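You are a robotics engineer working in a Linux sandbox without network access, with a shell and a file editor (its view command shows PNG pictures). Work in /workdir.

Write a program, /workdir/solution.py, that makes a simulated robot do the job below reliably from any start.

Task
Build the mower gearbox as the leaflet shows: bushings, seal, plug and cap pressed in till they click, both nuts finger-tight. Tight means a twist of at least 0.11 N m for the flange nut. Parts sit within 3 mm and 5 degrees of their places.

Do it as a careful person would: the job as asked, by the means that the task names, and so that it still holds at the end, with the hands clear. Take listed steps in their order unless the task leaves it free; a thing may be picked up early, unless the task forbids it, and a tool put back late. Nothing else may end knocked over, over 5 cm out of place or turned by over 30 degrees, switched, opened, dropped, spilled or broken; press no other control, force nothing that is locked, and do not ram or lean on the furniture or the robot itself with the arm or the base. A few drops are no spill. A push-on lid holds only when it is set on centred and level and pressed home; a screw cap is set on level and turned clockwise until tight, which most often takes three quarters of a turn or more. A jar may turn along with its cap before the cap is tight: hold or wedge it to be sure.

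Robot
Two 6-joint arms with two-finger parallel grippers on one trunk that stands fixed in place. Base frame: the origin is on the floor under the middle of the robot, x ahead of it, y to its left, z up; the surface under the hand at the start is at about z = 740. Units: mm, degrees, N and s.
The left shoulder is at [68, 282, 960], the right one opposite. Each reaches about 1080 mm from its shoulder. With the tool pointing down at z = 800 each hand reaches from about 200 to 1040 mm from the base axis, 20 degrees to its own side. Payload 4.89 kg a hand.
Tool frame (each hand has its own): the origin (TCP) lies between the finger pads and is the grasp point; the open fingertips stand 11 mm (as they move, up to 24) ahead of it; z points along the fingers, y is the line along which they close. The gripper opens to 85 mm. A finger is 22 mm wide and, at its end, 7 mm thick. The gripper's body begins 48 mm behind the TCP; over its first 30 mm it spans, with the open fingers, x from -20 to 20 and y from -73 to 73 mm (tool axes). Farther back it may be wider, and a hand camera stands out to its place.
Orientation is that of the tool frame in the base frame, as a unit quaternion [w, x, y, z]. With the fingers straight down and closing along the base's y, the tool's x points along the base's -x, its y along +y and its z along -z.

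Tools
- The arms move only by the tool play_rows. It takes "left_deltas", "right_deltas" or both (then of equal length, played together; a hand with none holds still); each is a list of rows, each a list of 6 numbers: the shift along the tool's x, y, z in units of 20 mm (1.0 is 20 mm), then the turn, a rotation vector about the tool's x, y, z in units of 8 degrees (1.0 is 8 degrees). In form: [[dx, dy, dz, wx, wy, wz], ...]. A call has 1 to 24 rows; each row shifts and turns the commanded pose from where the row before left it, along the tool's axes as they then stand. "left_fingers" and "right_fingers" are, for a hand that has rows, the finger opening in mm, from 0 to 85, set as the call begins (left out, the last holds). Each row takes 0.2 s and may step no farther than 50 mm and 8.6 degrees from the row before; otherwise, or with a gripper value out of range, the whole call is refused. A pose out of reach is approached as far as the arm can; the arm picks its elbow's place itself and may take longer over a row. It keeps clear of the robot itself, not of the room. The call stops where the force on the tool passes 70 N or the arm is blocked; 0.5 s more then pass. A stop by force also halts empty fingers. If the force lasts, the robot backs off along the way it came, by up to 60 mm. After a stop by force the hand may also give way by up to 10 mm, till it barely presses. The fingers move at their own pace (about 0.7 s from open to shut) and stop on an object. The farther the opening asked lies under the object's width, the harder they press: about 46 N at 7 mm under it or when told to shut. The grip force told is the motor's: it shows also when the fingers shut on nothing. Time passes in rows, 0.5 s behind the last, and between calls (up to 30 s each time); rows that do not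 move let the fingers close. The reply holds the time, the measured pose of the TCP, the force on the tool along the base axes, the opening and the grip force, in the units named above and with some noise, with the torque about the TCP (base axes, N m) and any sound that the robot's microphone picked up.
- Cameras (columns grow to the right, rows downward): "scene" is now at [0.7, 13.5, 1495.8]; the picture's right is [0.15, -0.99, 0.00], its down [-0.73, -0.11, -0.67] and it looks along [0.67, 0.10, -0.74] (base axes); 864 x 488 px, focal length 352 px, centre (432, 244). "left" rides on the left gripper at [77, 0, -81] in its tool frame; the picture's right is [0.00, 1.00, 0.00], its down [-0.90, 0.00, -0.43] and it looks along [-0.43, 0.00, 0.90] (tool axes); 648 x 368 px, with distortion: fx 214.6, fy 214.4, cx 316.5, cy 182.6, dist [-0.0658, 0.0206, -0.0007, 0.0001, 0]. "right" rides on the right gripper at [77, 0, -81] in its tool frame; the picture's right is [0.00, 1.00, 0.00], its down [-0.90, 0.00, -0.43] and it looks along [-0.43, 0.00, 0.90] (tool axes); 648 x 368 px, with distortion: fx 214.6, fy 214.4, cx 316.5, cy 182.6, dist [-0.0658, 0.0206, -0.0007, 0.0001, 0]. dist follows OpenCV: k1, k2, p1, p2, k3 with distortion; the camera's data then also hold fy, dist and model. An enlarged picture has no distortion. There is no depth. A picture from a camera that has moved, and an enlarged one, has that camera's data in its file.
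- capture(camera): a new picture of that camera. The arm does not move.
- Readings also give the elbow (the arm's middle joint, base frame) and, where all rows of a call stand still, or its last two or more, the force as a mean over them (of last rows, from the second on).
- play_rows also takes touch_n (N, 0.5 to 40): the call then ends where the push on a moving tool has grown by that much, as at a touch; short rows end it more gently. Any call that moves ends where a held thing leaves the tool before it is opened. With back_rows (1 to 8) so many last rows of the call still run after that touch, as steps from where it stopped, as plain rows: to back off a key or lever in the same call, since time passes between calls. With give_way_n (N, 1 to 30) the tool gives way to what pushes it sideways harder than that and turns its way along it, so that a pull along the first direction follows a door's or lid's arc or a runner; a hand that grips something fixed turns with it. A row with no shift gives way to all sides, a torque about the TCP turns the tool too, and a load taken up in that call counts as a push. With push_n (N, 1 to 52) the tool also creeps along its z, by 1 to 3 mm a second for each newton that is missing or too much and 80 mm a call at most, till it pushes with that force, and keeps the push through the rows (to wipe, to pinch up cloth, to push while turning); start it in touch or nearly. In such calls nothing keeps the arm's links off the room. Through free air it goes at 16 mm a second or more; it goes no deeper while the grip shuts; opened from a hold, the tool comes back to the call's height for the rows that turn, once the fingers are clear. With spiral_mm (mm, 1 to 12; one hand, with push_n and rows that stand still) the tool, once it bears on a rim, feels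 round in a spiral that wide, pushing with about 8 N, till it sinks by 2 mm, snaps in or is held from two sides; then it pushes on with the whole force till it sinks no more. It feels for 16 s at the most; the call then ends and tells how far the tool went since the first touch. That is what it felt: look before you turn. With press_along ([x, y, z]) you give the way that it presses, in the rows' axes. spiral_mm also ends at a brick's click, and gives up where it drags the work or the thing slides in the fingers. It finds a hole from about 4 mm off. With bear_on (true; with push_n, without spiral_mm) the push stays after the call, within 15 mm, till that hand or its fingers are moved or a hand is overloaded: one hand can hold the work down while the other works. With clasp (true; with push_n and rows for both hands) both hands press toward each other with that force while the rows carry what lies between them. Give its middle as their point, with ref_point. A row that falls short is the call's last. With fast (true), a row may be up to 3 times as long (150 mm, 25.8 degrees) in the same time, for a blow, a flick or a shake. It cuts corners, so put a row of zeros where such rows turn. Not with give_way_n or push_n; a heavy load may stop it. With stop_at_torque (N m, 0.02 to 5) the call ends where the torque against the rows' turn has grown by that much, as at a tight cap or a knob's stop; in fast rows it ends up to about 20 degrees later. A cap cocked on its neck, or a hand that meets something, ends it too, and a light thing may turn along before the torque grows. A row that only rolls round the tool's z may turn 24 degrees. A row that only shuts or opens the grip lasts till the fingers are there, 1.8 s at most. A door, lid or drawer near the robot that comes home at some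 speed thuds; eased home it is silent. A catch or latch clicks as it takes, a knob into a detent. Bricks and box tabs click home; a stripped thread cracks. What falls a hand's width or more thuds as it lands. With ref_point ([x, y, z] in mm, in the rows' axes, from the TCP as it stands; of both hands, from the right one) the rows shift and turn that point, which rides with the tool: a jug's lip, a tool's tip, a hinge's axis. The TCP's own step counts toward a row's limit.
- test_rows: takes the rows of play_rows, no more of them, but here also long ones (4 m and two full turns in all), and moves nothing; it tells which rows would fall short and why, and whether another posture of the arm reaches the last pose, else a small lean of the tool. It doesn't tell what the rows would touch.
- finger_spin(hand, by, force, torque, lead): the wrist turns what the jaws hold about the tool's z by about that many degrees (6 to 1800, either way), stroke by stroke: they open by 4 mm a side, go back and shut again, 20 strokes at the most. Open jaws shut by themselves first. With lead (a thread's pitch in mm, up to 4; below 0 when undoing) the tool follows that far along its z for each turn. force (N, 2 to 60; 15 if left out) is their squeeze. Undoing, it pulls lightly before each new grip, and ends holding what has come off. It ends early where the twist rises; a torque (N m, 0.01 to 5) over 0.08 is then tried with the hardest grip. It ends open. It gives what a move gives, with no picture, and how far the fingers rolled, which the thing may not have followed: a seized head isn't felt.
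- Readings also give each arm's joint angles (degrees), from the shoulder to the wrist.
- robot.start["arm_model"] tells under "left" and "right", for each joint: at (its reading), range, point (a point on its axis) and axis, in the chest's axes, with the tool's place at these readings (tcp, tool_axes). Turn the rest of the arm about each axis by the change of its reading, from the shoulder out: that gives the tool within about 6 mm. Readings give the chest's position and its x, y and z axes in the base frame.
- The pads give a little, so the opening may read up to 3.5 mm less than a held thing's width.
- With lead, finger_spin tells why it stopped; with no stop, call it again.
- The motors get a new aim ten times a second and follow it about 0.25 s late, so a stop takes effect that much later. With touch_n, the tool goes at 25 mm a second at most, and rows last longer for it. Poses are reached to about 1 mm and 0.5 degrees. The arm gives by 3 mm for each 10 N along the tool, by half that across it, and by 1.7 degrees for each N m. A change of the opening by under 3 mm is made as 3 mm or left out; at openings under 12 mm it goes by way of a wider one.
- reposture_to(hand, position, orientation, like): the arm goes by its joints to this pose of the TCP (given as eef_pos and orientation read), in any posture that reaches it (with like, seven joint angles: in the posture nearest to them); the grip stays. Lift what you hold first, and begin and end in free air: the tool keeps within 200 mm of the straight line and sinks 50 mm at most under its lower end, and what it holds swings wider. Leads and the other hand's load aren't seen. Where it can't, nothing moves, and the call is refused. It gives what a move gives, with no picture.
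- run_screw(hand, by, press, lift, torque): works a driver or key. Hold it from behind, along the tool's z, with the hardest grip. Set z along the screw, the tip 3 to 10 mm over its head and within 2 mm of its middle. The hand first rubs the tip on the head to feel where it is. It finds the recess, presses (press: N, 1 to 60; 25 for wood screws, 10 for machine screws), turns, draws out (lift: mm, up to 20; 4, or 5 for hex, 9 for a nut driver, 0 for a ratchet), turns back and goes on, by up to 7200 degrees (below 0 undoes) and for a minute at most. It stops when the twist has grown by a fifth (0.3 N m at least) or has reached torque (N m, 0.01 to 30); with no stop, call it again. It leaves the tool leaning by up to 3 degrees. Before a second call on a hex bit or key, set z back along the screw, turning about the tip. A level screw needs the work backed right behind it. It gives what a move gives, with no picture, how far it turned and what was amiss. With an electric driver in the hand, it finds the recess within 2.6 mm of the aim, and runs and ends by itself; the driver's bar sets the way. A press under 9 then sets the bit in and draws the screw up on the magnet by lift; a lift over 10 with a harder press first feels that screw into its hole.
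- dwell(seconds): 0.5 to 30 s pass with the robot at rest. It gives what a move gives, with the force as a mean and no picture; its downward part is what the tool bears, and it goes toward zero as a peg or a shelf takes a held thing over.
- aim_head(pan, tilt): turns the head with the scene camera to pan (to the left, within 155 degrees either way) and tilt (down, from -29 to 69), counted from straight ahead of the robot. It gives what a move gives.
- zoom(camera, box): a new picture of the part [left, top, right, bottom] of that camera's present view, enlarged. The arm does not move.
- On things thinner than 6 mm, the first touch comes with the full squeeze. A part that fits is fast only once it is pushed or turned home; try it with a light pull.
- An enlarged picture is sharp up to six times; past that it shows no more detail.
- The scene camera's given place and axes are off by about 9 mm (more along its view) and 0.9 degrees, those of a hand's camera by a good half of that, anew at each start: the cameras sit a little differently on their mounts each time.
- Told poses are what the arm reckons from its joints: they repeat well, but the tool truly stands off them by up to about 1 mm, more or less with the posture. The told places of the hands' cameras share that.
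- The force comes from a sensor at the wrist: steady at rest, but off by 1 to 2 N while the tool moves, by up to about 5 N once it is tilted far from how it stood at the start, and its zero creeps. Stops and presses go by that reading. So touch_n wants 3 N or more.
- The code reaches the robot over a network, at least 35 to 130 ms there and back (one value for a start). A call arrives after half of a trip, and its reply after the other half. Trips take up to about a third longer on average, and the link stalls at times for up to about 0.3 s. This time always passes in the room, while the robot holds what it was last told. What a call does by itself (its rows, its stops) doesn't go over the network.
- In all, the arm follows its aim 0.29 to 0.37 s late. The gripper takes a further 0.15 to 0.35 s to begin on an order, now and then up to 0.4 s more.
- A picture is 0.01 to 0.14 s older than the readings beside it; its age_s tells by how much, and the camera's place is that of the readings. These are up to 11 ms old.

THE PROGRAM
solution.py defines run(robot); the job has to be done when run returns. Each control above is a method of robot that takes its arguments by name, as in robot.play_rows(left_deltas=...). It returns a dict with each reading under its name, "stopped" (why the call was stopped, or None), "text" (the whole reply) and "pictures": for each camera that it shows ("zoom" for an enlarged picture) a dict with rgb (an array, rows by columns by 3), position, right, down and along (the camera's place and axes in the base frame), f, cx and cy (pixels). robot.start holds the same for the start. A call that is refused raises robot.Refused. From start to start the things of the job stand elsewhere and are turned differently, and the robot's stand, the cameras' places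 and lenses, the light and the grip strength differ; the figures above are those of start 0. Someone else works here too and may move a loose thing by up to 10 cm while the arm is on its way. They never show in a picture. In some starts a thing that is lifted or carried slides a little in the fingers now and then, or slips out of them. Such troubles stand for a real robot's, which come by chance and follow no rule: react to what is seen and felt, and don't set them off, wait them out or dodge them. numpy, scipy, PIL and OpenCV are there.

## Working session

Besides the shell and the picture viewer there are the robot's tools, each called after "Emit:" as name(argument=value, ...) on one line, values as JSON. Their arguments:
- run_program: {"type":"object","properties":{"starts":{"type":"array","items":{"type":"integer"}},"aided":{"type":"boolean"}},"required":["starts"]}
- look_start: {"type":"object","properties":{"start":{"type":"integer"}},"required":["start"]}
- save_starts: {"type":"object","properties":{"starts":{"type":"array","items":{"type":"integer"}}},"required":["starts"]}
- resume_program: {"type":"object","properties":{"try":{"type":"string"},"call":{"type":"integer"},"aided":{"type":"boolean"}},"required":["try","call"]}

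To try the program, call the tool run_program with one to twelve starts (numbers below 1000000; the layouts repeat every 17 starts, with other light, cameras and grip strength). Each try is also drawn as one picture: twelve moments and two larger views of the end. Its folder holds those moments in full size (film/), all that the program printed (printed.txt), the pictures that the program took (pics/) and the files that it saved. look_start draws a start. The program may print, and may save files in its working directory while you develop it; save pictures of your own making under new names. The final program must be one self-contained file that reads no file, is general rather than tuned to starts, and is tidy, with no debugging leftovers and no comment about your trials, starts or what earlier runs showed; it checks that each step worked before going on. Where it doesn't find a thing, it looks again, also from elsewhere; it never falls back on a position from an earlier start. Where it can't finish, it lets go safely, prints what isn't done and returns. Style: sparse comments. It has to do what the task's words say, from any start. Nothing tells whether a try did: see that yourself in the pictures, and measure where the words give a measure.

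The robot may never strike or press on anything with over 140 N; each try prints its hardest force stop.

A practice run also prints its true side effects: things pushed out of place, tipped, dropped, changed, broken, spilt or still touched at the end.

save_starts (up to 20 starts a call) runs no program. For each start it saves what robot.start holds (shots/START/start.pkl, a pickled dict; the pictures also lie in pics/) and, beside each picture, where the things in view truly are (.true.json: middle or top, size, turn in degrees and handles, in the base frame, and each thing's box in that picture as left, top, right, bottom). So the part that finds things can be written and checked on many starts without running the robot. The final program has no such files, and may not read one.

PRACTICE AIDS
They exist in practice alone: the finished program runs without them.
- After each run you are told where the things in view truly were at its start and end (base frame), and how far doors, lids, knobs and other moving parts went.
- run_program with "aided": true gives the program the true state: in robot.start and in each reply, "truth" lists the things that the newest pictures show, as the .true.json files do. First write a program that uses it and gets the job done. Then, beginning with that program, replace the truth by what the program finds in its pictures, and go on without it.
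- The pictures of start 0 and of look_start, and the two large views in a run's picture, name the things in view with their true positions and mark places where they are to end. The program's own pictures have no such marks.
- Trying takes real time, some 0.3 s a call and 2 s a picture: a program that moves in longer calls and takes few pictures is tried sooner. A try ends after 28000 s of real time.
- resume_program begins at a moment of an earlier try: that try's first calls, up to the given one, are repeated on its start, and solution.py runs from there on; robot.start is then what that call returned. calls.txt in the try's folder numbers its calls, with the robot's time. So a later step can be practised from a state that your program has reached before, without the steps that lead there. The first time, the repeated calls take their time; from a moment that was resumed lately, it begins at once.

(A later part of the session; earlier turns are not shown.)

```bash
cd /workdir; cat dev/src/40_hand.py dev/src/50_bench.py
```

```text
# ---------------------------------------------------------------- arms

STILL = [0.0] * 6
STIFFNESS = 2.5
SPAN = 880.0
WRIST = 60.0


class Rig:
    """The robot and its latest readings."""

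    def __init__(self, robot):
        self.robot, self.reply, self.clicked = robot, robot.start, False
        self.hands = [Hand(self, "left", 1), Hand(self, "right", -1)]

    def call(self, control, **arguments):
        try:
            reply = getattr(self.robot, control)(**arguments)
        except self.robot.Refused as refusal:
            self.reply = self.robot.dwell(seconds=0.5)
            raise Trouble(f"{control} was refused: {refusal}")
        self.clicked |= any(row.startswith("heard") and ("snap" in row or "click" in row) for row in reply["text"].splitlines())
        if "left_eef_pos" in reply:
            self.reply = reply
            for hand in self.hands:
                if hand.load:
                    hand.load.T = hand.pose @ hand.hold
        return reply

    def play(self, rows, fingers=None, **options):
        """Plays the rows of one or both hands; tells why they were stopped, if they were."""
        count = max(map(len, rows.values()))
        for first in range(0, count, 24):
            arguments = dict(options)
            for hand, own in rows.items():
                arguments[f"{hand.name}_deltas"] = (own + [STILL] * (count - len(own)))[first:first + 24]
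                if fingers is not None:
                    arguments[f"{hand.name}_fingers"] = float(np.clip(fingers, 0, 85))
            stopped = self.call("play_rows", **arguments)["stopped"]
            if stopped:
                return stopped
        return None

    def go(self, paths, fingers=None):
        """Moves hands through free air; a path is a list of poses, each perhaps with its mm a row."""
        stopped = self.play({hand: hand.rows([*path, None]) for hand, path in paths.items()}, fingers)
        astray = [hand.name for hand in paths if hand.settle() > 12]
        if stopped or astray:
            raise Trouble(f"a move ended early: {stopped or astray}")


class Hand:
    def __init__(self, rig, name, side):
        self.rig, self.name, self.side = rig, name, side
        start = rig.robot.start
        self.lens = start["pictures"][name]
        self.mount = inv(self.pose) @ told_pose(self.lens)
        self.shoulder = np.add(start["chest position"], start["arm_model"][name]["point"][0])
        self.aim, self.camera = self.pose, Camera()
        self.load, self.hold, self.grasp, self.width, self.misses = None, None, None, 0.0, 0
        self.seeming, self.clarity = None, 0.0

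    def read(self, key):
        return self.rig.reply[f"{self.name}_{key}"]

    @property
    def pose(self):
        T = move(*self.read("eef_pos"))
        T[:3, :3] = Rotation.from_quat(np.roll(self.read("orientation"), -1)).as_matrix()
        return T

    @property
    def opening(self):
        return self.read("gripper_width")

    def plane(self, T):
        """The direction in which the arm stretches out to reach this pose, and its wrist's place."""
        wrist = apply(T, [0, 0, -242]) - self.shoulder
        return bearing(wrist) + self.side * np.degrees(np.arcsin(127 / max(norm(wrist[:2]), 128))), wrist

    def roll(self, T):
        return wrap(heading(T @ DOWN) - self.plane(T)[0])

    def joints(self, T):
        """The wrist's three joints at this pose, from the shoulder; there are none near where they line up."""
        angle, wrist = self.plane(T)
        across = turn(z=angle)[:3, 1]
        link = np.cross(T[:3, 2], across)
        joint = wrist - 100 * link / norm(link)
        return np.array([wrist, joint, joint - across * (joint @ across)] * bool(norm(link) > 0.45)).reshape(-1, 3)

    def stretch(self, T):
        """The distance that upper arm and forearm, 817 mm together, have to span."""
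        return next((norm(joint) for joint in self.joints(T)[2:]), 1000.0)

    def room(self, T, opening, cloud):
        """How far the gripper and the wrist keep from a cloud of points at this pose, and the wrist from the bench."""
        gaps = [min(norm(cloud - joint, axis=1).min(initial=999), joint[2] - BENCH - 15) - WRIST
                for joint in self.joints(T) + self.shoulder]
        return min([clearance(T, opening, cloud), *gaps])

    def reaches(self, T, spare=0.0):
        return 250 < self.stretch(T) < 797 - spare and abs(self.roll(T)) < 163

    def spans(self, points, spare=0.0):
        """Whether the hand can work straight down at these points of the bench."""
        return norm(points[..., :2] - self.shoulder[:2], axis=-1) < SPAN - spare

    def between(self, start, goal, step=45.0):
        """Poses that lead to the goal; the wrist turns the way that avoids its stop."""
        yaws = [self.roll(T) + self.plane(T)[0] for T in (start, goal)]
        tilts = [gap(turn(z=yaw) @ DOWN, T)[3:] for yaw, T in zip(yaws, (start, goal))]
        shift, swing = goal[:3, 3] - start[:3, 3], np.hypot(yaws[1] - yaws[0], norm(tilts[1] - tilts[0]))
        count = int(max(1, np.ceil(norm(shift) / step), np.ceil(swing / min(7.6, step))))
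        for t in np.arange(1, count + 1) / count:
            T = tool(start[:3, 3] + t * shift, yaws[0] + t * (yaws[1] - yaws[0]))
            T = T @ turn(*(tilts[0] + t * (tilts[1] - tilts[0])))
            yield move(*turn(z=self.plane(T)[0])[:3, 0] * -np.clip(self.stretch(T) - 802, 0, 60)) @ T

    def rows(self, path):
        """Rows from the present aim along a path; None in it is a pause."""
        rows = []
        for leg in path:
            if leg is None:
                rows.append(STILL)
                continue
            for T in self.between(self.aim, *(leg if isinstance(leg, tuple) else [leg])):
                for left in range(int(norm(T[:3, 3] - self.aim[:3, 3]) / 49) + 1, 0, -1):
                    row = gap(self.aim, T) / left
                    rows.append((row / [20, 20, 20, 8, 8, 8]).tolist())
                    self.aim = self.aim @ screw(row)
        return rows

    def settle(self):
        """Brings the reckoned aim nearer to the measured pose and tells how far they were apart."""
        off = gap(self.aim, self.pose)
        self.aim = self.aim @ screw(off * np.repeat([1 if norm(off[:3]) > 1 else 0.35, 1 if norm(off[3:]) > 0.5 else 0.35], 3))
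        return norm(off[:3]) + norm(off[3:])

    def go(self, *path, fingers=None):
        self.rig.go({self: path}, fingers)

    def blockers(self):
        fingers = Thing(Shape("fingers", [], boxes=gripper_boxes(self.opening + 1.2)[3:]), self.pose)
        return [fingers, self.load] if self.load else [fingers]

    def lowest(self, T):
        """The height of the lowest point of the hand and its load at this pose."""
        points = [corners(b) for opening in (20, 85) for b in gripper_boxes(opening)]
        if self.load:
            points.append(apply(self.hold, self.load.shape.skin))
        return min([apply(T, np.vstack(points))[:, 2].min(), *self.joints(T)[:, 2] + self.shoulder[2] - WRIST])

    def grip(self, opening):
        if self.rig.play({self: [STILL] * 2}, opening):
            self.rig.play({self: [STILL] * 2})
        self.settle()

    def lower(self, goal, force, beyond=6.0, step=3.0):
        """Goes down to beyond the goal unless pushed back that hard; returns the height left over the goal."""
        stopped = self.rig.play({self: self.rows([(above(goal, -beyond), step), None, None])}, touch_n=force)
        left = self.pose[2, 3] - goal[2, 3]
        if stopped:
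            self.aim = above(goal, left)
        note("lower", left, gap(goal, self.pose))
        return left

    def press(self, force, count=12, **options):
        """Pushes straight down with this force."""
        if lean(self.aim @ DOWN) > 2:
            options["press_along"] = (-self.aim[2, :3]).tolist()
        self.rig.play({self: [STILL] * count}, push_n=force, **options)
        self.aim = above(self.pose, 0 if "spiral_mm" in options else -self.read("ft_force")[2] / STIFFNESS)

    def lookouts(self, point, yaw, distance, pitch=0.0, slant=0.0):
        """Poses whose camera sees the point from that far, slant degrees off the fingers' direction.

        Each leans a little more toward the shoulder than the one before.
        """
        ray = turn(y=-slant)[:3, 2] * distance
        T = tool((0, 0, 0), yaw, pitch) @ move(*-(self.mount @ self.camera.fix)[:3, 3] - ray)
        axis = turn(z=bearing(point - self.shoulder))[:3, 1]
        return filter(self.reaches, (move(*point) @ turn(*-tilt * axis) @ T for tilt in range(0, 50, 4)))

    def zoom(self, box):
        picture = self.rig.call("zoom", camera=self.name, box=[float(b) for b in box])["pictures"]["zoom"]
        view = View(picture, self.camera, self.blockers())
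        # The camera's told place and the tool's differ by a little; the tool's is the one that counts.
        view.told[:3, 3] = self.pose[:3, 3] - view.told[:3, :3] @ inv(self.mount)[:3, 3]
        return view

    def snap(self, points, margin=4.0):
        """An enlarged picture of these points and a margin (mm) round them."""
        q = apply(inv(self.pose @ self.mount @ self.camera.fix), np.reshape(points, (-1, 3)))
        lens, xy = self.lens, q[:, :2] / np.maximum(q[:, 2:], 20)
        r2 = np.minimum((xy ** 2).sum(1, keepdims=True), 3)
        uv = lens["f"] * xy * (1 + lens["dist"][0] * r2 + lens["dist"][1] * r2 ** 2) + (lens["cx"], lens["cy"])
        size = np.array(lens["rgb"].shape[1::-1])
        need = np.ptp(uv, axis=0) + 2 * margin * lens["f"] / np.median(q[:, 2])
        half = size / 2 * np.clip((need / size).max(), 1 / 6, 1)
        middle = np.clip((uv.min(0) + uv.max(0)) / 2, half, size - half)
        return self.zoom([*middle - half, *middle + half])



# ---------------------------------------------------------------- the bench

LOW, HIGH = np.array([330.0, -620.0]), np.array([1190.0, 760.0])
CELL = 4.0
USUAL = {INPUT: 0.55, OUTPUT: 0.65, CLUSTER: 0.68, DOWEL: 0.68}
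USUAL_FALLEN = {INPUT: 0.42, OUTPUT: 0.48, DOWEL: 0.5, NUT: 0.56, CLUSTER: 0.6}
LEDGES = {RACK: (6, 18), CASE: (12, 24), COVER: (33,)}
ODD_TILTS = (15, 35, 55, 75, 105, 135, 160)
ROUGH = (3, 3, 6, 0.3, 0.3, 3)


def usual(thing):
    """The support that such a thing has as a rule."""
    return USUAL_FALLEN.get(thing.shape, 0.7) if thing.fallen else USUAL.get(thing.shape, 0.85)


def showing(views, thing):
    ends = apply(thing.T, [(0, 0, 0), (0, 0, min(thing.shape.height, 56))])
    return [view for view in views if view.shows(view.project(ends)).all()]


def make_out(top, views, shape, z=0.0):
    """The places where a large thing may stand as (support, thing), the likeliest first."""
    found = []
    for score, guess in top.find(shape, stances(shape, z), 5):
        own = [view for view in views if view.shows(view.project(guess.middle))]
        for view in sorted(own, key=lambda view: -len(view.trace(guess)[0]))[:2]:
            thing = Thing(shape, guess.T)
            spot(thing, view, 20, slack=ROUGH, swing=4)
            support = fit_ends(thing, view, ROUGH)
            thing.T = move(*thing.place[:2], guess.place[2]) @ turn(z=heading(thing.T))
            found.append((score + support, support, thing))
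    return [hit[1:] for hit in sorted(found, key=lambda hit: -hit[0])]


def gone(thing, views, others):
    """Whether the views would show the thing if it were still there, and do not."""
    own = [view for view in showing(views, thing) if len(view.trace(thing, others)[0]) > 0.5 * len(thing.edges(view.eye)[0])]
    supports = [fit(Thing(thing.shape, thing.T), [view], STANDING, (2.5, 1.5, 1.2, 1), others) for view in own]
    wood, seen = bare(own, thing.place + ring(thing.shape.radius / 3, 0)[:, :3])
    return bool(own) and max(supports) < 0.55 * usual(thing) and wood.sum() > 0.6 * seen.sum()


def overlap(a, b):
    """Whether two things would stand in each other."""
    small, large = sorted((a, b), key=lambda thing: thing.shape.radius)
    if norm(a.middle[:2] - b.middle[:2]) > large.shape.radius + large.shape.height:
        return False
    hull = cv2.convexHull(np.float32(large.skin()[:, :2]))
    return cv2.pointPolygonTest(hull, tuple(map(float, small.middle[:2])), True) > -0.6 * small.shape.radius


def alike(a, b):
    return a.shape is b.shape and norm(a.middle[:2] - b.middle[:2]) < 8 + a.shape.size / 3


def ledges(place, shape, known):
    """The heights over the bench at which a part may rest near a place."""
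    heights, bench = set(), True
    for thing in known:
        if thing.shape in LEDGES:
            inside = cv2.pointPolygonTest(cv2.convexHull(np.float32(thing.skin()[:, :2])), tuple(map(float, place[:2])), True)
            if inside > -shape.size / 2:
                heights |= {round(thing.place[2] - BENCH + z) for z in LEDGES[thing.shape]}
            bench &= inside < 25
    return [0] * bench + sorted(heights)


def paint(grid, points, margin, value, low=LOW):
    """Sets the cells that lie under the points' hull, grown by the margin."""
    hull = cv2.convexHull(np.int32((points[:, 1::-1] - low[::-1]) / CELL + 0.5))
    cv2.fillConvexPoly(grid, hull, value)
    cv2.polylines(grid, [hull], True, value, max(1, round(2 * margin / CELL)))
    return grid


class Bench:
    """What stands where, as far as the cameras have seen."""

    def __init__(self):
        self.loose, self.wrong, self.rack = [], [], None
        self.cells = np.dstack(np.meshgrid(*(np.arange(a, b, CELL) for a, b in zip(LOW, HIGH)), [BENCH], indexing="ij"))
        self.covered, self.wood, self.sure = np.zeros((3, *self.cells.shape[:2]), "u1")
        self.strangers, self.clutter = np.zeros((0, 3)), None

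    def learn_wood(self, views):
        tints = [view.tint(self.cells)[view.shows(view.project(self.cells))] for view in views]
        views[0].camera.wood = np.median(np.vstack(tints), axis=0)[:2]

    def chart(self, views, known):
        """Maps what else covers the wood, and takes it to be the taller the wider it is."""
        wood, seen = bare(views, self.cells, known)
        self.wood[seen], self.covered[seen] = wood[seen], ~wood[seen]
        for thing in known:
            paint(self.covered, thing.skin(), 6 + thing.shape.height / 5, 0)
        taken = cv2.medianBlur(self.covered, 3) & (np.cumsum(self.wood, axis=0) > 12)
        depth = CELL * cv2.distanceTransform(taken, cv2.DIST_L2, 3)
        count = np.cumsum(taken, axis=0)
        run = CELL * (count - np.maximum.accumulate(count * (1 - taken), axis=0))
        large = cv2.dilate(np.uint8(depth > 45), np.ones((31, 31))) > 0
        height = np.minimum(12 + 2.2 * np.where(large, run, depth), 270) * (depth > CELL)
        sparse = np.indices(height.shape).sum(0) % 3 == 0
        self.strangers = np.vstack([self.cells[(height > z) & (sparse | (depth < 12))] + (0, 0, z + 10)
                                    for z in range(10, 270, 20)])

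    def free_places(self, thing, known, margin):
        """Where on the bench the thing could stand, turned as it is, with this much room all round."""
        free = self.sure.copy()
        free[cv2.medianBlur(self.covered, 3) > 0] = 0
        for other in known:
            paint(free, other.skin(), 2, 0)
        size = int((thing.shape.radius + margin) / CELL) + 1
        stamp = paint(np.zeros((2 * size + 1,) * 2, "u1"), thing.skin(), margin, 1, thing.place[:2] - size * CELL)
        return self.cells[::3, ::3][cv2.erode(free, stamp, borderValue=0)[::3, ::3] > 0]

    def foot(self, bench, place):
        """The height at which a thing stands there: a hole of the rack takes it 6 mm over the bench."""
        holes = apply(self.rack.T, [(x, y, 0) for x, y in RACK_HOLES])
        return bench + 6 * (norm(holes[:, :2] - place[:2], axis=1).min() < 6)

    def on_wood(self, thing, views):
        """The share of bare wood round a thing."""
        if overlap(thing, self.rack):
            return float(thing.place[2] > self.rack.place[2] + 3)
        wood, seen = bare(views, thing.place + ring(thing.shape.radius + 7, 0)[:, :3])
        return wood.sum() / max(seen.sum(), 1)

    def suspects(self, views, shapes, low, high, known):
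        """Things of these shapes that the views of one camera may show, each with its merit."""
        camera, out = views[0].camera, []
        top = TopView(views, low, high, 1.0, camera.bench)
        for shape in shapes:
            found = top.find(shape, stances(shape), 25)
            if shape in (INPUT, IDLER, OUTPUT, DOWEL):
                found += [hit for hit in top.find(shape, stances(shape, 6), 25) if overlap(hit[1], self.rack)]
            for _, thing in found:
                own = showing(views, thing)
                if not own or abs(thing.place[2] - self.foot(camera.bench, thing.place)) > 1:
                    continue
                doubt = 0.3 * max(off_colour(thing, own) - 0.7, 0) + max(0.85 - self.on_wood(thing, own), 0)
                if doubt > 0.5 or any(overlap(thing, other) for other in known):
                    continue
                racked = thing.place[2] > camera.bench + 3
                fits = [Thing(shape, thing.T) for _ in own]
                support = np.mean([fit(t, [view], (1, 1, 0.7, 0.005, 0.005, 5), (1.5, 1.2, 1)) for t, view in zip(fits, own)])
                doubt += 0.1 * max(np.ptp([t.place[:2] for t in fits], axis=0).max() - 1, 0)
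                doubt += {IDLER: 0.3 * (not racked), DOWEL: 0.4 * racked}.get(shape, 0)
                out.append((support / usual(thing) - doubt, thing))
        return out

    def stands(self, thing):
        """Whether a part stands upright on the bench or in the rack."""
        return lean(thing.T) < 1 and abs(thing.place[2] - self.foot(BENCH, thing.place)) < 3.5

    def crowded(self, thing, others):
        """Whether there is anything near a part that it could lean on."""
        points = np.vstack([self.strangers] + [other.skin() for other in others])
        return norm(points[:, :2] - thing.middle[:2], axis=1).min() < 1.3 * thing.shape.size + 5

    def unexplained(self, views, known):
        return [view.without(known, [t for t in known if t in self.loose and t.shape in KIT]) for view in views]

    def learn_clutter(self, views, known):
        """Notes what shows on the bench before anything has been moved."""
        marks, seen = self.marks(self.unexplained(views, known))
        self.clutter = 0.8 * cv2.dilate(np.float32(np.where(seen, marks, 0.5)), np.ones((5, 5)))
        for thing in known:
            if thing.shape in (CASE, COVER):
                paint(self.clutter, thing.skin(), 16, 0)

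    def marks(self, views):
        """How thickly strong edges that are heeded lie on each cell, and which cells are seen."""
        total, seen = np.zeros((2, *self.wood.shape), "f4")
        for view in views:
            edges = norm(edge_field(view.image, 0.07), axis=2) * view.heeded
            uv = view.project(self.cells + (0, 0, 8))
            total += view.shows(uv) * sample(cv2.GaussianBlur(edges, (0, 0), 4 * view.K[0, 0] / (view.eye[2] - BENCH)), uv)[..., 0]
            seen += view.shows(uv)
        return total / np.maximum(seen, 1), seen > 0

    def strays(self, views, shapes, known):
        """Things of these shapes that may have come down where something new shows, each with its merit."""
        views, out = self.unexplained(views, known), []
        heat = self.marks(views)[0] - self.clutter
        large = sum(paint(np.zeros_like(self.wood), thing.skin(), 3, 1) for thing in known if thing.shape in LEDGES) > 0
        for part, count, bonus in ((heat * ~large, 12, 0.2), (heat * large, 8, -0.1)):
            for _ in range(count):
                cell = np.unravel_index(part.argmax(), part.shape)
                if part[cell] < 0.12:
                    break
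                cv2.circle(part, tuple(map(int, cell[::-1])), 5, 0, -1)
                place = self.cells[cell]
                own = sorted((view for view in views if view.shows(view.project(place))), key=lambda view: norm(view.eye - place))[:2]
                for shape in shapes:
                    support, thing = make_out_lie(shape, own, place, ledges(place, shape, known))
                    doubt = 0.3 * max(off_colour(thing, own) - 1, 0) + max(0.5 - heat[cell], 0) + 0.15 * (len(own) < 2)
                    out.append((min(support / usual(thing), 1.1) + bonus - doubt, thing))
                    note("stray", place[:2], heat[cell], large[cell], support, off_colour(thing, own), lean(thing.T), out[-1][0])
        return out

    def admit(self, suspects, wanted, confirm):
        """Takes the likeliest suspects that are confirmed as the wanted things."""
        wanted, tried = list(wanted), []
        suspects = [(merit - 0.3 * sum(alike(thing, other) for other in self.wrong), thing) for merit, thing in suspects]
        for merit, thing in sorted(suspects, key=lambda hit: -hit[0] + 0.4 * (hit[1].shape is DOWEL)):
            if merit < 0.55 or thing.shape not in wanted or len(tried) > 4 or any(alike(thing, t) for t in tried):
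                continue
            if any(alike(thing, t) or self.stands(thing) and self.stands(t) and overlap(thing, t) for t in self.loose if t.shape in KIT):
                continue
            if confirm(thing):
                wanted.remove(thing.shape)
                self.loose.append(thing)
            else:
                tried.append(thing)
        self.wrong += tried
```

```bash
cd /workdir; sed -n 1,330p dev/src/60_worker.py
```

```text
# ---------------------------------------------------------------- finding and handling things

# Height of the fingertips over the thing's foot; width there; the turns of the hand that suit it.
Grip = namedtuple("Grip", "tip width every phase x y squeeze", defaults=(0, 0, 0, 0, 10))
GRIPS = {
    CASE: Grip(6, 76, 180), COVER: Grip(15, 76, 180), BUSHING: Grip(6.5, 22), INPUT: Grip(32, 15),
    IDLER: Grip(30, 9.9), CLUSTER: Grip(15, 26.7, 30, 15), OUTPUT: Grip(52, 9.9), DOWEL: Grip(13, 10),
    NUT: Grip(3.5, 13.8, 60), PLUG: Grip(9, 16), SEAL: Grip(1.8, 24.2, squeeze=3.4), PULLEY: Grip(1.2, 47.8),
    CAP: Grip(2.5, 18),
}
BY_THE_BOSS = Grip(35, 24.8, x=BORES[1])
Plan = namedtuple("Plan", "merit thing hand grip yaw pitch opening")
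PITCHES = (0, 12, 24, 36)
CRUISE = 118.0
BACK = np.vstack([corners(b) for b in gripper_boxes(85)[:3]])
# The lean from which a part still settles on its foot with ease.
STEADY = {CLUSTER: 40, PULLEY: 34, SEAL: 28, CAP: 20, NUT: 17, BUSHING: 10, PLUG: 6, DOWEL: 5}
NEAR_SPANS = (1.5, 1.2, 0.8, 0.5, 0.3)


def grasp_pose(thing, grip, yaw, pitch=0.0):
    """A tilted finger takes a low thing near its lower corner."""
    aside = -np.clip(pitch / 3, -5, 5) * (thing.shape.height < 20)
    tip = max(grip.tip, 1.2 + (11 - abs(aside)) * abs(np.sin(np.radians(pitch))))
    if grip.every:
        yaw += wrap(heading(thing.T) + grip.phase - yaw, grip.every)
    return tool(apply(thing.T, (grip.x, 0, tip)), yaw, pitch) @ move(-aside, 0, -fingertip(grip.width))


def planned_hold(plan):
    return inv(grasp_pose(plan.thing, plan.grip, plan.yaw, plan.pitch)) @ plan.thing.T


def way_costs(shape, hold, width):
    """The pitches of the hand at which a held part could be let go, and what speaks against each."""
    x, _, z = hold[:3, 2]
    pitches = np.degrees(np.arctan2(x, -z)) % 3 + np.arange(-75, 73, 3)
    up = np.array([np.sin(np.radians(pitches)), 0 * pitches, -np.cos(np.radians(pitches))])
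    leans = np.degrees(np.arccos(np.clip(hold[:3, 2] @ up, -1, 1)))
    leans = np.minimum(leans, 180 - leans) if shape in REVERSIBLE else leans
    part, fingers = (apply(hold, shape.skin) @ up).min(0), fingertip(width) * up[2] - 11 * np.abs(up[0])
    hover, steady = np.maximum(part - fingers + 0.8, 0), STEADY.get(shape, 1.5)
    standing = 2 * (leans / steady) ** 2 + 2 * (hover / min(steady / 2, 5)) ** 2
    lying = 8 + leans / 30 + 7 * (leans > 135) + hover / 3 + np.abs(leans[:, None] - RESTS[shape]).min(1) / 6
    costs = np.where(standing < 3.5, standing, lying) + steepness(pitches)
    return pitches, costs + 99 * ((BACK @ up).min(0) < np.minimum(part, fingers) + 12)


def steepness(pitch):
    return np.maximum(np.abs(pitch) - 40, 0) / 12 + np.abs(pitch) / 100


def ways_down(shape, hold, width):
    """Poses about a point of the bench in which a held part can be let go, the best first."""
    pitches, costs = way_costs(shape, hold, width)
    poses = [tool((0, 0, 0), 0, pitches[k]) @ hold for k in np.argsort(costs) if costs[k] < 99]
    return [move(*-apply(T, (0, 0, shape.height / 2))[:2], -apply(T, shape.skin)[:, 2].min()) @ T for T in poses]


def pinches(thing):
    """The grips that would hold a part however it lies, as (firmness, pose of the tool, grip)."""
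    body = apply(thing.T, thing.shape.body())
    (*_, floor), (*_, top), reach = body.min(0), body.max(0), thing.shape.size + 12
    for aside, pitch in product(range(0, 360, 15), range(-56, 57, 8)):
        if aside % (180 if 8 < lean(thing.T) < 172 else 45) and pitch % 24:
            continue
        frame = tool((*thing.middle[:2], floor), bearing(thing.T[:, 2]) + aside, pitch)
        x, y, z = np.float32(apply(inv(frame), body).T)
        sin, cos = np.sin(np.radians(pitch)), np.cos(np.radians(pitch))
        tips = np.array([(u, h + 11 * abs(sin)) for h in (1.2, 3, 6, 10, 16, 24, 34, 45) if h < top - floor - 2
                         for u in np.arange(-reach, reach, reach / 11)]) @ [[cos, sin], [sin, -cos]]
        inside = np.minimum(11 - np.abs(x - np.float32(tips[:, :1])), np.float32(tips[:, 1:]) - z)
        sides = []
        for sign in (1, -1):
            out = np.where(inside > -1.5, sign * y, -99)
            touch = np.float32((out > out.max(1, keepdims=True) - 0.6) & (inside > 0))
            mx, mz, square = (touch @ np.c_[x, z, x * x + z * z]).T / np.maximum(touch.sum(1), 1)
            spread = np.sqrt(np.maximum(square - mx ** 2 - mz ** 2, 0))
            sides.append(np.c_[mx, sign * out.max(1), mz, np.minimum((inside * touch).max(1), 6), np.minimum(spread, 4)])
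        for tip, a, b in zip(tips, *sides):
            width, (depth, spread), middle = a[1] - b[1], np.minimum(a[3:], b[3:]), (a[:3] + b[:3]) / 2
            skew = norm((a - b)[:3:2]) / max(width, 1)
            if depth > 1.5 and 5 < width < 74 and skew < 0.6:
                point = apply(frame, middle)
                firmness = depth / 2 + spread / 2 - 4 * skew - norm(point - thing.middle) / 25 - steepness(pitch)
                gx, gy, gz = apply(inv(thing.T), point)
                grip = GRIPS[thing.shape]._replace(tip=gz, width=width, every=0, x=gx, y=gy)
                yield firmness, frame @ move(tip[0], middle[1], tip[1] - fingertip(width)), grip


class Mover:
    """Brings the hands and their cameras to places, clear of what is known to stand on the bench."""

    def __init__(self, robot):
        self.rig, self.bench = Rig(robot), Bench()
        self.hands = self.rig.hands
        self.case, self.built = None, {}

    def things(self, *without):
        things = self.case, self.bench.rack, *self.bench.loose, *self.built.values()
        return [thing for thing in things if thing is not None and thing not in without]

    def cloud(self, place, *without):
        """Points on everything near a place."""
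        points = np.vstack([self.bench.strangers] + [thing.skin() for thing in self.things(*without)])
        return points[norm(points[:, :2] - place[:2], axis=1) < 280]

    def home(self, hand):
        return tool((400, 520 * hand.side, BENCH + 270), 0)

    def parked(self, hand):
        return norm(hand.aim[:3, 3] - self.home(hand)[:3, 3]) < 30

    def hand_for(self, point):
        return max(self.hands, key=lambda h: (h.spans(point), not self.parked(h), -norm(point - h.shoulder)))

    def leeway(self, hand, way):
        """How far the hand and its load keep from tall strangers along the way, 15 mm at the most."""
        tall, least = self.bench.strangers[self.bench.strangers[:, 2] > BENCH + CRUISE - 30], 15.0
        for T in (T for a, b in zip(way, way[1:]) for T in hand.between(a, b)):
            least = min(least, clearance(T, 85, tall))
            if hand.load:
                foot = (T @ hand.hold)[:3, 3]
                beside = tall[tall[:, 2] > foot[2] - 15, :2] - foot[:2]
                least = min(least, norm(beside, axis=1).min(initial=999) - hand.load.shape.radius)
        return least

    def route(self, hand, goal):
        """Up over the parts, across and down to the goal; tall things are passed on the robot's side."""
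        if norm(goal[:2, 3] - hand.aim[:2, 3]) < 5 and norm(gap(hand.aim, goal)[3:]) < 4:
            return [(goal, 25)]
        ends = [above(T, max(hand.camera.bench + CRUISE - hand.lowest(T), 0)) for T in (hand.aim, goal)]
        ways = [ends] + [[ends[0], *(move(min(x - T[0, 3], 0)) @ T for T in ends), ends[1]] for x in (720, 560)]
        way = max(ways, key=lambda way: self.leeway(hand, way))
        path = [(way[0], 30)] * bool(way[0][2, 3] > hand.aim[2, 3] + 3) + way[1:]
        return path + [None, (goal, 20)] * bool(way[-1][2, 3] > goal[2, 3])

    def park(self, hand):
        if not self.parked(hand):
            hand.go(*self.route(hand, self.home(hand)))

    def travel(self, hand, goal, fingers=None):
        self.park(self.hands[hand.side > 0])
        hand.go(*self.route(hand, goal), fingers=fingers)

    def look_at(self, hand, point, yaw, distance, pitch=0.0, slant=0.0, fingers=None):
        """Brings the camera over a point, or as near to that as reach and room allow."""
        cloud = self.cloud(point, hand.load)
        for aside, farther in product((0, 45, -45, 90, -90), (0, 40, 90)):
            for T in hand.lookouts(point, yaw + aside, distance + farther, pitch, slant):
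                if hand.lowest(T) > hand.camera.bench + CRUISE and clearance(T, 85, cloud) > 20:
                    return self.travel(hand, T, fingers)
        raise Trouble("there is no place to look from")


class Finder(Mover):
    """Keeps track of where things are; doubt is a thing whose place has to be looked at again."""

    def __init__(self, robot):
        super().__init__(robot)
        self.doubt, self.scans = None, 0

    def casting(self):
        """The topmost casting of the gearbox."""
        return next((thing for thing in self.built.values() if thing.shape is COVER), self.case)

    def shift_gearbox(self, T):
        """Moves the whole gearbox so that its topmost casting has this pose."""
        shift = T @ inv(self.casting().T)
        for thing in (self.case, *self.built.values()):
            thing.T = shift @ thing.T

    def scan(self):
        """Both cameras go over the bench, each time a little aside of before; returns the views of each."""
        for hand in self.hands:
            self.park(hand)
        groups, shift = [[] for _ in self.hands], (0, 55, -55)[self.scans % 3]
        self.scans += 1
        for y, order in ((130, 1), (-130, -1)):
            for x, distance in ((470, 320), (645, 320), (820, 320), (1000, 390))[::order]:
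                points = [np.array([x - abs(shift), 70 + 260 * hand.side + y + shift, BENCH]) for hand in self.hands]
                self.rig.go({hand: [next(hand.lookouts(p, 0, distance, 0, 10))] for hand, p in zip(self.hands, points)})
                for views, hand, p in zip(groups, self.hands, points):
                    views.append(hand.snap([p + (a, b, 0) for a in (-125, 125 + 30 * (x > 900)) for b in (-170, 170)], 0))
        return groups

    def calibrate(self, hand, candidates):
        """Corrects the hand's camera on the first of these castings that proves to be one."""
        for thing in candidates:
            base, views = hand.plane(tool(thing.place, 0))[0], []
            for yaw, *how in ((-110, 270, 0, 12), (-50, 300, -20, 24), (0, 250, 0, 0), (110, 270, 0, 12), (110, 250, 20, 8)):
                self.look_at(hand, thing.middle, base + yaw, *how)
                views.append(hand.snap(thing.skin(), 12))
            support = calibrate(Thing(thing.shape, thing.T), views)
            note("calibrated", hand.name, thing.shape.name, support, gap(np.eye(4), hand.camera.fix), hand.camera.bench, hand.camera.grey)
            if support > 0.55:
                return
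            hand.camera.reset()
        raise Trouble("the castings were not found")

    def feel_bench(self, hand):
        """Touches a free place with shut fingers, which tells the height of the bench and so of the camera."""
        places = self.bench.free_places(Thing(PULLEY, self.case.T), self.things(), 30)
        for place in sorted(places[hand.spans(places, 70)], key=lambda p: norm(p - self.case.place))[:1]:
            goal = tool((*place[:2], hand.camera.bench + fingertip(0)), hand.plane(tool(place, 0))[0])
            self.travel(hand, above(goal, 12), 0)
            hand.lower(goal, 4, 8)
            hand.press(6, 4)
            rise = hand.pose[2, 3] - goal[2, 3]
            hand.go((above(goal, 25), 10))
            note("bench", hand.name, rise, hand.camera.bench + rise)
            if abs(rise) < 4.5:
                hand.camera.bench += rise
                hand.camera.fix = inv(hand.mount) @ move(z=-rise) @ hand.mount @ hand.camera.fix

    def explore(self):
        """Finds the castings, corrects both cameras on them, and then makes out the other things."""
        groups = self.scan()
        views = sum(groups, [])

        def large_things():
            top = TopView(views, LOW, HIGH, 3.0, BENCH)
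            found = [[thing for _, thing in make_out(top, views, shape)] for shape in (CASE, COVER, RACK)]
            if not all(found):
                raise Trouble("the castings were not found")
            self.case, self.bench.loose, self.bench.rack = found[0][0], found[1][:1], found[2][0]
            for own in groups:
                self.bench.learn_wood(own)
            return found

        cases, covers, _ = large_things()
        self.bench.chart(views, self.things())
        for hand in self.hands:
            self.calibrate(hand, sorted((cases[0], covers[0]), key=lambda t: norm(t.place - hand.shoulder)))
        large_things()
        self.take_stock(groups, LOW, HIGH)
        self.bench.learn_clutter(views, self.things())
        paint(self.bench.sure, np.vstack([thing.skin() for thing in self.things()]), 60, 1)
        for hand in self.hands[::-1]:
            self.feel_bench(hand)

    def take_stock(self, groups, low, high):
        """Finds the small parts that are missing and charts the rest of what the views show."""
        have = [thing.shape for thing in self.things() + [hand.load for hand in self.hands if hand.load]]
        wanted = [shape for shape in KIT for _ in range(KIT[shape][0] - have.count(shape))]
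        castings, suspects = [thing for thing in self.things() if thing.shape in (CASE, COVER)], []
        for views in groups * bool(wanted):
            eyes = np.array([view.eye[:2] for view in views])
            patch = np.maximum(low, eyes.min(0) - 230), np.minimum(high, eyes.max(0) + (340, 230))
            suspects += self.bench.suspects(views, dict.fromkeys(wanted), *patch, castings)
        if self.bench.clutter is None:
            self.bench.admit(suspects, wanted, lambda thing: True)
        elif wanted:
            suspects += self.bench.strays(sum(groups, []), dict.fromkeys(wanted), self.things())
            self.bench.admit(suspects, wanted, self.examine)
        self.bench.chart(sum(groups, []), self.things())
        note("stock", [(t.shape.name, t.place.round().tolist()) for t in self.bench.loose if t.shape in wanted], "of", len(wanted))

    def scout(self, place):
        return max(self.hands, key=lambda hand: (hand.spans(place, -60), not hand.load, -norm(place - hand.shoulder)))

    def examine(self, thing):
        """Makes out from two sides how a part stands or lies; tells whether it is there."""
        shape, middle, others, views = thing.shape, thing.middle, self.things(thing), []
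        hand = self.scout(middle)
        for aside in (-50, 50):
            self.look_at(hand, middle, hand.plane(tool(middle, 0))[0] + aside, 200, 0, 20)
            views += self.bench.unexplained([hand.snap(middle, (shape.height + shape.radius) / 2 + 16)], others)
        heights = ledges(middle, shape, others)
        support, seen = make_out_lie(shape, views, middle, heights)
        if support < 0.9 * usual(seen) and self.bench.crowded(thing, others):
            support, seen = max((support, seen), make_out_lie(shape, views, middle, heights, ODD_TILTS), key=lambda hit: hit[0])
        merit = support / usual(seen) - 0.25 * max(off_colour(seen, views) - 1.5, 0)
        note("examine", shape.name, support, merit, off_colour(seen, views), lean(seen.T), seen.middle, seen.skin()[:, 2].min())
        for view in views:
            show("examine", view, [seen], others)
        if merit < 0.68:
            return False
        thing.T, thing.examined = above(seen.T, BENCH - hand.camera.bench), True
        if shape in REVERSIBLE and lean(thing.T) > 90:
            thing.T = thing.T @ move(z=shape.height) @ DOWN
        erect = Thing(shape, move(*thing.place) @ turn(z=heading(thing.T)))
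        if lean(thing.T) < 3.5 and self.bench.stands(erect):
            thing.T = erect.T
        return True

    def look_again(self, everywhere):
        """Brings what is known up to date round the doubted thing, or all over the bench."""
        if everywhere:
            groups, low, high = self.scan(), LOW, HIGH
        else:
            place, views = self.doubt.place, []
            hand = self.scout(place)
            for aside in (-70, 70):
                point = np.array([place[0], place[1] + aside, BENCH])
                self.look_at(hand, point, 0, 330, 0, 6)
                views.append(hand.snap([point + (a, b, 0) for a in (-135, 135) for b in (-170, 170)], 0))
            groups, low, high = [views], place[:2] - 220, place[:2] + 220
        views, casting, doubted, self.doubt = sum(groups, []), self.casting(), self.doubt, None
        for thing in (casting, self.bench.rack, *self.bench.loose):
            if any(thing is hand.load for hand in self.hands):
                continue
            if not (thing is doubted and thing.shape not in KIT or gone(thing, views, self.things())):
                continue
            note("gone", thing.shape.name, thing.place)
            if thing.shape in KIT:
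                self.bench.loose.remove(thing)
                continue
            top = TopView(views, low, high, 3.0, BENCH)
            for support, seen in make_out(top, views, thing.shape, thing.place[2] - BENCH)[:1]:
                note("large", support, seen.place, heading(seen.T))
                if support > 0.5 and thing is casting:
                    flipped = bool(self.built) and abs(wrap(heading(seen.T) - heading(thing.T))) > 90
                    self.shift_gearbox(seen.T @ turn(z=180 * flipped))
                elif support > 0.5:
                    thing.T = seen.T
        self.take_stock(groups, low, high)

    def lost(self, thing):
        """Notes that a thing is not where it was thought to be."""
        self.doubt = thing
        if thing.shape in KIT and thing in self.bench.loose:
            self.bench.loose.remove(thing)
        return Trouble(f"the {thing.shape.name} is not where it was")

    def inspect(self, hand, thing, yaw, fingers=None):
        """Measures a loose thing from above."""
        large = thing.shape not in KIT
```

```bash
cd /workdir; sed -n 331,600p dev/src/60_worker.py
```

```text
        self.look_at(hand, apply(thing.T, (0, 0, min(thing.shape.height, 50))), yaw, 235, 0, 6 * large, fingers)
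        view, others = hand.snap(thing.skin(), 14), self.things(thing)
        seen = Thing(thing.shape, above(thing.T, self.bench.foot(hand.camera.bench, thing.place) - thing.place[2]))
        support = spot(seen, view, 10, others, swing=8 if large else 180)
        if large:
            support = fit_ends(seen, view)
        doubt = 0 if large else 0.12 * max(off_colour(seen, [view]) - 1.5, 0)
        note("inspect", thing.shape.name, support, seen.place - thing.place, doubt)
        show("inspect", view, [seen], others)
        if support - doubt < (0.5 if thing.examined or large else 0.65):
            raise self.lost(thing)
        thing.T = seen.T

    def measure_gearbox(self, hand):
        casting, view = self.casting(), hand.snap(self.case.skin(), 16)
        seen = Thing(casting.shape, above(casting.T, hand.camera.bench - self.case.place[2]))
        start, others = seen.T, self.things(casting, self.case)
        support = spot(seen, view, 22, others, (2, 2, 0.4, 0.005, 0.005, 3), 8)
        if not self.built:
            support = fit_ends(seen, view)
        note("case", support, gap(start, seen.T), seen.place)
        show("case", view, [seen], others)
        if support < 0.5:
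            raise self.lost(casting)
        self.shift_gearbox(above(seen.T, start[2, 3] - seen.place[2]))


class Handler(Finder):
    """Takes things up and puts them down."""

    def __init__(self, robot):
        super().__init__(robot)
        self.chance = np.random.default_rng(0)

    def holder(self):
        return next((hand for hand in self.hands if hand.load), None)

    def grasps(self, thing, pitch, grip):
        """The ways to take a thing with room for the hand, the best first."""
        cloud, plans = self.cloud(thing.place, thing), []
        if thing.shape not in KIT:
            skin = thing.shape.skin
            jutting = (skin[:, 2] > grip.tip + 4) & (np.abs(skin[:, 0] - grip.x) > 20)
            cloud = np.vstack([cloud, apply(thing.T, skin[jutting])])
        yaws = heading(thing.T) + grip.phase + np.arange(0, 360, grip.every or 15)
        for hand, yaw, pitch in product(self.hands, yaws, {pitch, -pitch}):
            T = grasp_pose(thing, grip, yaw, pitch)
            if not (hand.reaches(T) and hand.reaches(above(T, 100), -12)) or apply(T, BACK)[:, 2].min() < BENCH + 15:
                continue
            for spare in (18, 9):
                opening = min(grip.width + spare, 85)
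                room = clearance(T, opening, cloud)
                if room > 3.5:
                    merit = min(room, 14) + spare / 3 - abs(hand.roll(T)) / 25 - hand.stretch(T) / 100 - self.parked(hand)
                    plans.append(Plan(merit, thing, hand, grip, yaw, pitch, opening))
                    break
        return sorted(plans, key=lambda plan: -plan.merit)

    def take(self, plan):
        _, thing, hand, grip, yaw, pitch, opening = plan
        note("plan", thing.shape.name, hand.name, plan.merit, yaw, pitch, opening, thing.place)
        self.inspect(hand, thing, yaw, opening)
        self.seize(hand, thing, grasp_pose(thing, grip, yaw, pitch), grip, opening)

    def seize(self, hand, thing, goal, grip, opening):
        self.travel(hand, above(goal, thing.skin()[:, 2].max() + 8 - hand.lowest(goal)), opening)
        seen, view = Thing(thing.shape, thing.T), hand.snap(thing.skin(), 6)
        support = fit_level(seen, [view], STANDING, (2, 1.5, 1, 0.6, 0.4), self.things(thing))
        note("second", support, gap(goal, move(*seen.middle - thing.middle) @ goal)[:3])
        show("second", view, [seen], self.things(thing))
        if support < min(0.35, usual(thing) / 2) or norm(seen.middle - thing.middle) > 3:
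            raise self.lost(thing)
        if hand.lower(goal, 10, 0, 5) > 2.5:
            self.doubt = thing
            raise Trouble(f"something is in the way of the {thing.shape.name}")
        asked = max(grip.width - grip.squeeze, 0)
        hand.grip(asked)
        note("gripped", hand.opening, hand.read("grip_force"), hand.read("ft_force"), gap(goal, hand.pose))
        if not max(grip.width - 5, asked + 0.7) < hand.opening < grip.width + 2.5:
            hand.grip(opening)
            raise self.lost(thing)
        hand.load, hand.grasp, hand.width, hand.misses = thing, grip, hand.opening, 0
        hand.hold = inv(hand.pose) @ thing.T
        hand.hold[1, 3] -= apply(hand.hold, (grip.x, grip.y, grip.tip))[1]
        if grip.every:
            hand.hold = hand.hold @ turn(z=wrap(heading(hand.pose @ DOWN) - heading(thing.T) - grip.phase, grip.every))
        if thing in self.bench.loose:
            self.bench.loose.remove(thing)
        thing.T = hand.pose @ hand.hold
        self.learn_load(hand)

    def pinch(self, thing):
        """Takes up a part that does not stand as it should, if there is room; best so that it can be stood up."""
        shape, own, plans = thing.shape, apply(thing.T, thing.shape.body()), []
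        cloud = np.vstack([self.cloud(thing.middle, thing)] + [apply(t.T, t.shape.tops()) for t in self.things(thing)])
        rated = [(firmness - way_costs(shape, inv(T) @ thing.T, grip.width)[1].min() + self.chance.normal(0, 0.3), T, grip)
                 for firmness, T, grip in pinches(thing) if apply(T, BACK)[:, 2].min() > own[:, 2].min() + 12]
        close = cloud[norm(cloud - thing.middle, axis=1) < shape.size + 35]
        for merit, T, grip in sorted(rated, key=lambda hit: -hit[0]):
            if plans and merit < max(plan[0] for plan in plans) or len(plans) > 40:
                break
            hands = (hand for hand in self.hands if hand.reaches(T) and hand.reaches(above(T, 110), -12))
            if clearance(T, grip.width + 7, close) < 1.5 or clearance(T, grip.width + 3, own[::3]) < 0.5:
                continue
            for hand, spare in product(hands, (16, 7)):
                opening = min(grip.width + spare, 85)
                room = min(hand.room(T, opening, cloud), clearance(above(T, 14), opening, own[::3]) + 1)
                if room > 1.5:
                    awkward = abs(hand.roll(T)) / 120 + hand.stretch(T) / 700 + 0.3 * self.parked(hand)
                    plans.append((merit - 5 / room - awkward + spare / 16, hand, T, grip, opening))
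        if not plans:
            return False
        merit, hand, T, grip, opening = max(plans, key=lambda plan: plan[0])
        note("pinch", shape.name, hand.name, merit, lean(T @ DOWN), grip, opening, way_costs(shape, inv(T) @ thing.T, grip.width)[1].min())
        thing.T, T = (above(P, hand.camera.bench - BENCH) for P in (thing.T, T))
        self.seize(hand, thing, T, grip, opening)
        return True

    def sight_load(self, hand):
        """A picture of the load, and a frame where the fingers pinch it, in the load's own axes."""
        view = hand.snap(hand.load.skin(), 12)
        view.blockers.remove(hand.load)
        return view, inv(hand.hold) @ move(*apply(hand.hold, (hand.grasp.x, hand.grasp.y, hand.grasp.tip + 4)))

    def learn_load(self, hand):
        """Notes how the load looks while its place in the fingers is still known."""
        (view, frame), seen = self.sight_load(hand), Thing(hand.load.shape, hand.load.T)
        groups = [[seen.T @ frame @ move(y=y) @ inv(frame)] for y in (0, -0.9, 0.9)]
        hand.clarity = fit_best(seen, view, groups, (1, 1, 1, 0.7, 0.2, 3), NEAR_SPANS, self.things(hand.load), frame)
        hand.seeming = inv(hand.pose) @ seen.T
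        note("learn", seen.shape.name, hand.clarity, gap(hand.load.T @ frame, seen.T @ frame))
        show("learn", view, [seen])
        if hand.clarity < 0.42:
            hand.seeming = hand.hold
        elif seen.shape in KIT:
            hand.hold = hand.hold @ turn(z=heading(inv(hand.hold) @ hand.seeming))

    def measure_load(self, hand):
        """Sees whether the load has slid or tipped in the fingers since the last look."""
        shape, (view, frame) = hand.load.shape, self.sight_load(hand)
        before = hand.pose @ hand.seeming @ frame

        def slid(xs=(0,), zs=(0,), tilts=(0,)):
            return [before @ move(x, 0, z) @ turn(y=a) @ inv(frame) for x, z, a in product(xs, zs, tilts)]

        seen, tipped = Thing(shape, None), Thing(shape, None)
        groups = [slid(), slid(zs=np.arange(-8, 18, 0.8)), slid(xs=np.arange(-10, 10, 0.7))]
        support = fit_best(seen, view, groups, (2, 0.3, 2, 0.1, 0.005, 2), NEAR_SPANS, frame=frame)
        groups = [[seen.T]] + [slid(zs=np.arange(-2, 9, 1.5), tilts=s * np.arange(3, 25, 3)) for s in (1, -1)]
        better = fit_best(tipped, view, groups, (2, 0.3, 2, 0.1, 4, 2), NEAR_SPANS, frame=frame)
        tilt = abs(gap(before, tipped.T @ frame)[4])
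        note("load", shape.name, support, gap(before, seen.T @ frame), better - support, gap(before, tipped.T @ frame))
        if better > max(support + 0.02 + tilt / 100, 0.58) and tilt > 0.8 + 90 / max(shape.height, 2 * shape.radius):
            seen, support = tipped, better
        show("load", view, [seen])
        if support < 0.42:
            raise Trouble(f"the {shape.name} is not seen in the fingers")
        # The distance from the camera is uncertain; within that much a slide is taken to be straight down.
        change = gap(before, seen.T @ frame)
        ray, down = apply(inv(before), view.eye)[::2], -before[2, :3:2]
        along = np.linalg.solve(np.c_[ray / norm(ray), down], change[:3:2])[0]
        limit = 100 / (shape.radius + shape.height)
        x, z = change[:3:2] - ray / norm(ray) * np.clip(along, -limit, limit)
        spin = heading(inv(hand.seeming) @ inv(hand.pose) @ seen.T) * (shape in KIT)
        slide = frame @ move(x, 0, z) @ turn(y=change[4]) @ inv(frame) @ turn(z=spin)
        note("slide", x, z, change[4], spin)
        hand.hold, hand.seeming = hand.hold @ slide, hand.seeming @ slide
        hand.load.T = hand.pose @ hand.hold

    def release(self, hand):
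        thing, hand.load = hand.load, None
        hand.grip(hand.opening + 9)
        return thing

    def burden(self, places):
        """How awkward the loose parts would be to bring to the case if it stood at each of these places."""
        ears = apply(self.case.T, [(x, y, 0) for x, y in STUDS + DOWEL_HOLES]) - self.case.place
        able = np.array([hand.spans(places[:, None] + ears, 10).all(1) for hand in self.hands])
        total = 99.0 * ~able.any(0)
        for thing in self.bench.loose:
            costs = [[0 if hand.spans(thing.place) else 0.3 if hand.spans(thing.place, -100) else 1] for hand in self.hands]
            total += np.where(able, costs, 1).min(0)
        return total

    def places_for(self, thing):
        """Free places where the hands can get at the thing, the best first; for a small part a little by chance."""
        small, rated = thing.shape in KIT, []
        erect = Thing(thing.shape, move(*thing.middle) @ turn(z=0 if small else heading(thing.T)))
        for crowding, margin in enumerate((75, 45, 30, 18)[not small:]):
            places = self.bench.free_places(erect, self.things(thing), margin)
            costs = self.burden(places) if thing is self.case else sum(3 * ~hand.spans(places, 50) for hand in self.hands)
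            if small:
                costs = costs + np.maximum(places[:, 0] - 650, 0) / 120 + self.chance.uniform(0, 0.6, len(places))
            rated += zip(costs + crowding + norm(places[:, :2] - erect.place[:2], axis=1) / 400, places)
        return [place for cost, place in sorted(rated, key=lambda pair: pair[0])[:60] if cost < 99]

    def landing(self, hand, thing, hold, width, places):
        """Where and how this hand can put the thing down, if anywhere."""
        groups = [[turn(z=heading(thing.T))]]
        if thing.shape in KIT:
            groups = [[turn(z=a) @ T for a in range(0, 360, 30)] for T in ways_down(thing.shape, hold, width)]
        for group, place in product(groups, places):
            cloud = self.cloud(place, thing)
            poses = [move(*place[:2], hand.camera.bench) @ T @ inv(hold) for T in group]
            for T in sorted(poses, key=lambda T: abs(abs(hand.roll(T)) - 70) + norm(gap(hand.aim, T)[3:]) / 3):
                spare = lean(T @ DOWN) / 2
                if hand.reaches(T, spare) and hand.reaches(above(T, 110), -12) and hand.room(T, 85, cloud) > 4:
                    if norm(apply(T @ hold, thing.shape.skin[::9])[:, None] - cloud[::5], axis=2).min(initial=99) > 6:
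                        return T @ hold
        return None

    def take_to_move(self, things):
        """Takes up one of these things in any way that lets it be stood at a handier place."""
        places = {thing: self.places_for(thing) for thing in things}
        for pitch, thing in product(PITCHES, things):
            for grip in [GRIPS[thing.shape]] + [BY_THE_BOSS] * (thing.shape is COVER):
                for plan in self.grasps(thing, pitch, grip):
                    if self.landing(plan.hand, thing, planned_hold(plan), grip.width, places[thing]) is not None:
                        return self.take(plan)
        self.doubt = things[0]
        raise Trouble(f"the {things[0].shape.name} cannot be got at")

    def put_down(self, hand):
        thing = hand.load
        T = self.landing(hand, thing, hand.hold, hand.grasp.width, self.places_for(thing))
        if T is None:
            raise Trouble(f"there is no place for the {thing.shape.name}")
        note("put down", thing.shape.name, T[:3, 3], lean(T), lean(T @ inv(hand.hold) @ DOWN))
        self.travel(hand, above(T @ inv(hand.hold), 30))
        with suppress(Trouble):
            self.measure_load(hand)
        goal = T @ inv(hand.hold)
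        goal = above(goal, max(hand.camera.bench - hand.lowest(goal), 0))
        hand.go((above(goal, 22), 8), (above(goal, 8), 8))
        if hand.lower(goal, 5, 12) > 5:
            paint(self.bench.sure, apply(T, thing.shape.skin), 10, 0)
            raise Trouble(f"something is in the way of the {thing.shape.name}")
        self.release(hand).T = T
        if thing is not self.case:
            self.bench.loose.append(thing)
        hand.go((above(hand.aim, thing.skin()[:, 2].max() + 8 - hand.lowest(hand.aim)), 12))
        if hand.grasp not in (GRIPS[thing.shape], BY_THE_BOSS) and not self.examine(thing):
            raise self.lost(thing)

    def set_right(self, thing):
        """Stands a part up on the bench, in several goes if need be; loose things in the way are moved."""
        for _ in range(6):
            if self.bench.stands(thing):
                return
            if not self.pinch(thing):
                near = [other for other in self.bench.loose if other is not thing and self.bench.stands(other)
                        and norm(other.skin() - thing.middle, axis=1).min() < thing.shape.size + 35]
                if not near:
                    break
                self.take_to_move(near)
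            self.put_down(self.holder())
        if not self.bench.stands(thing):
            self.lost(thing)
            raise Trouble(f"the {thing.shape.name} cannot be stood up")
```

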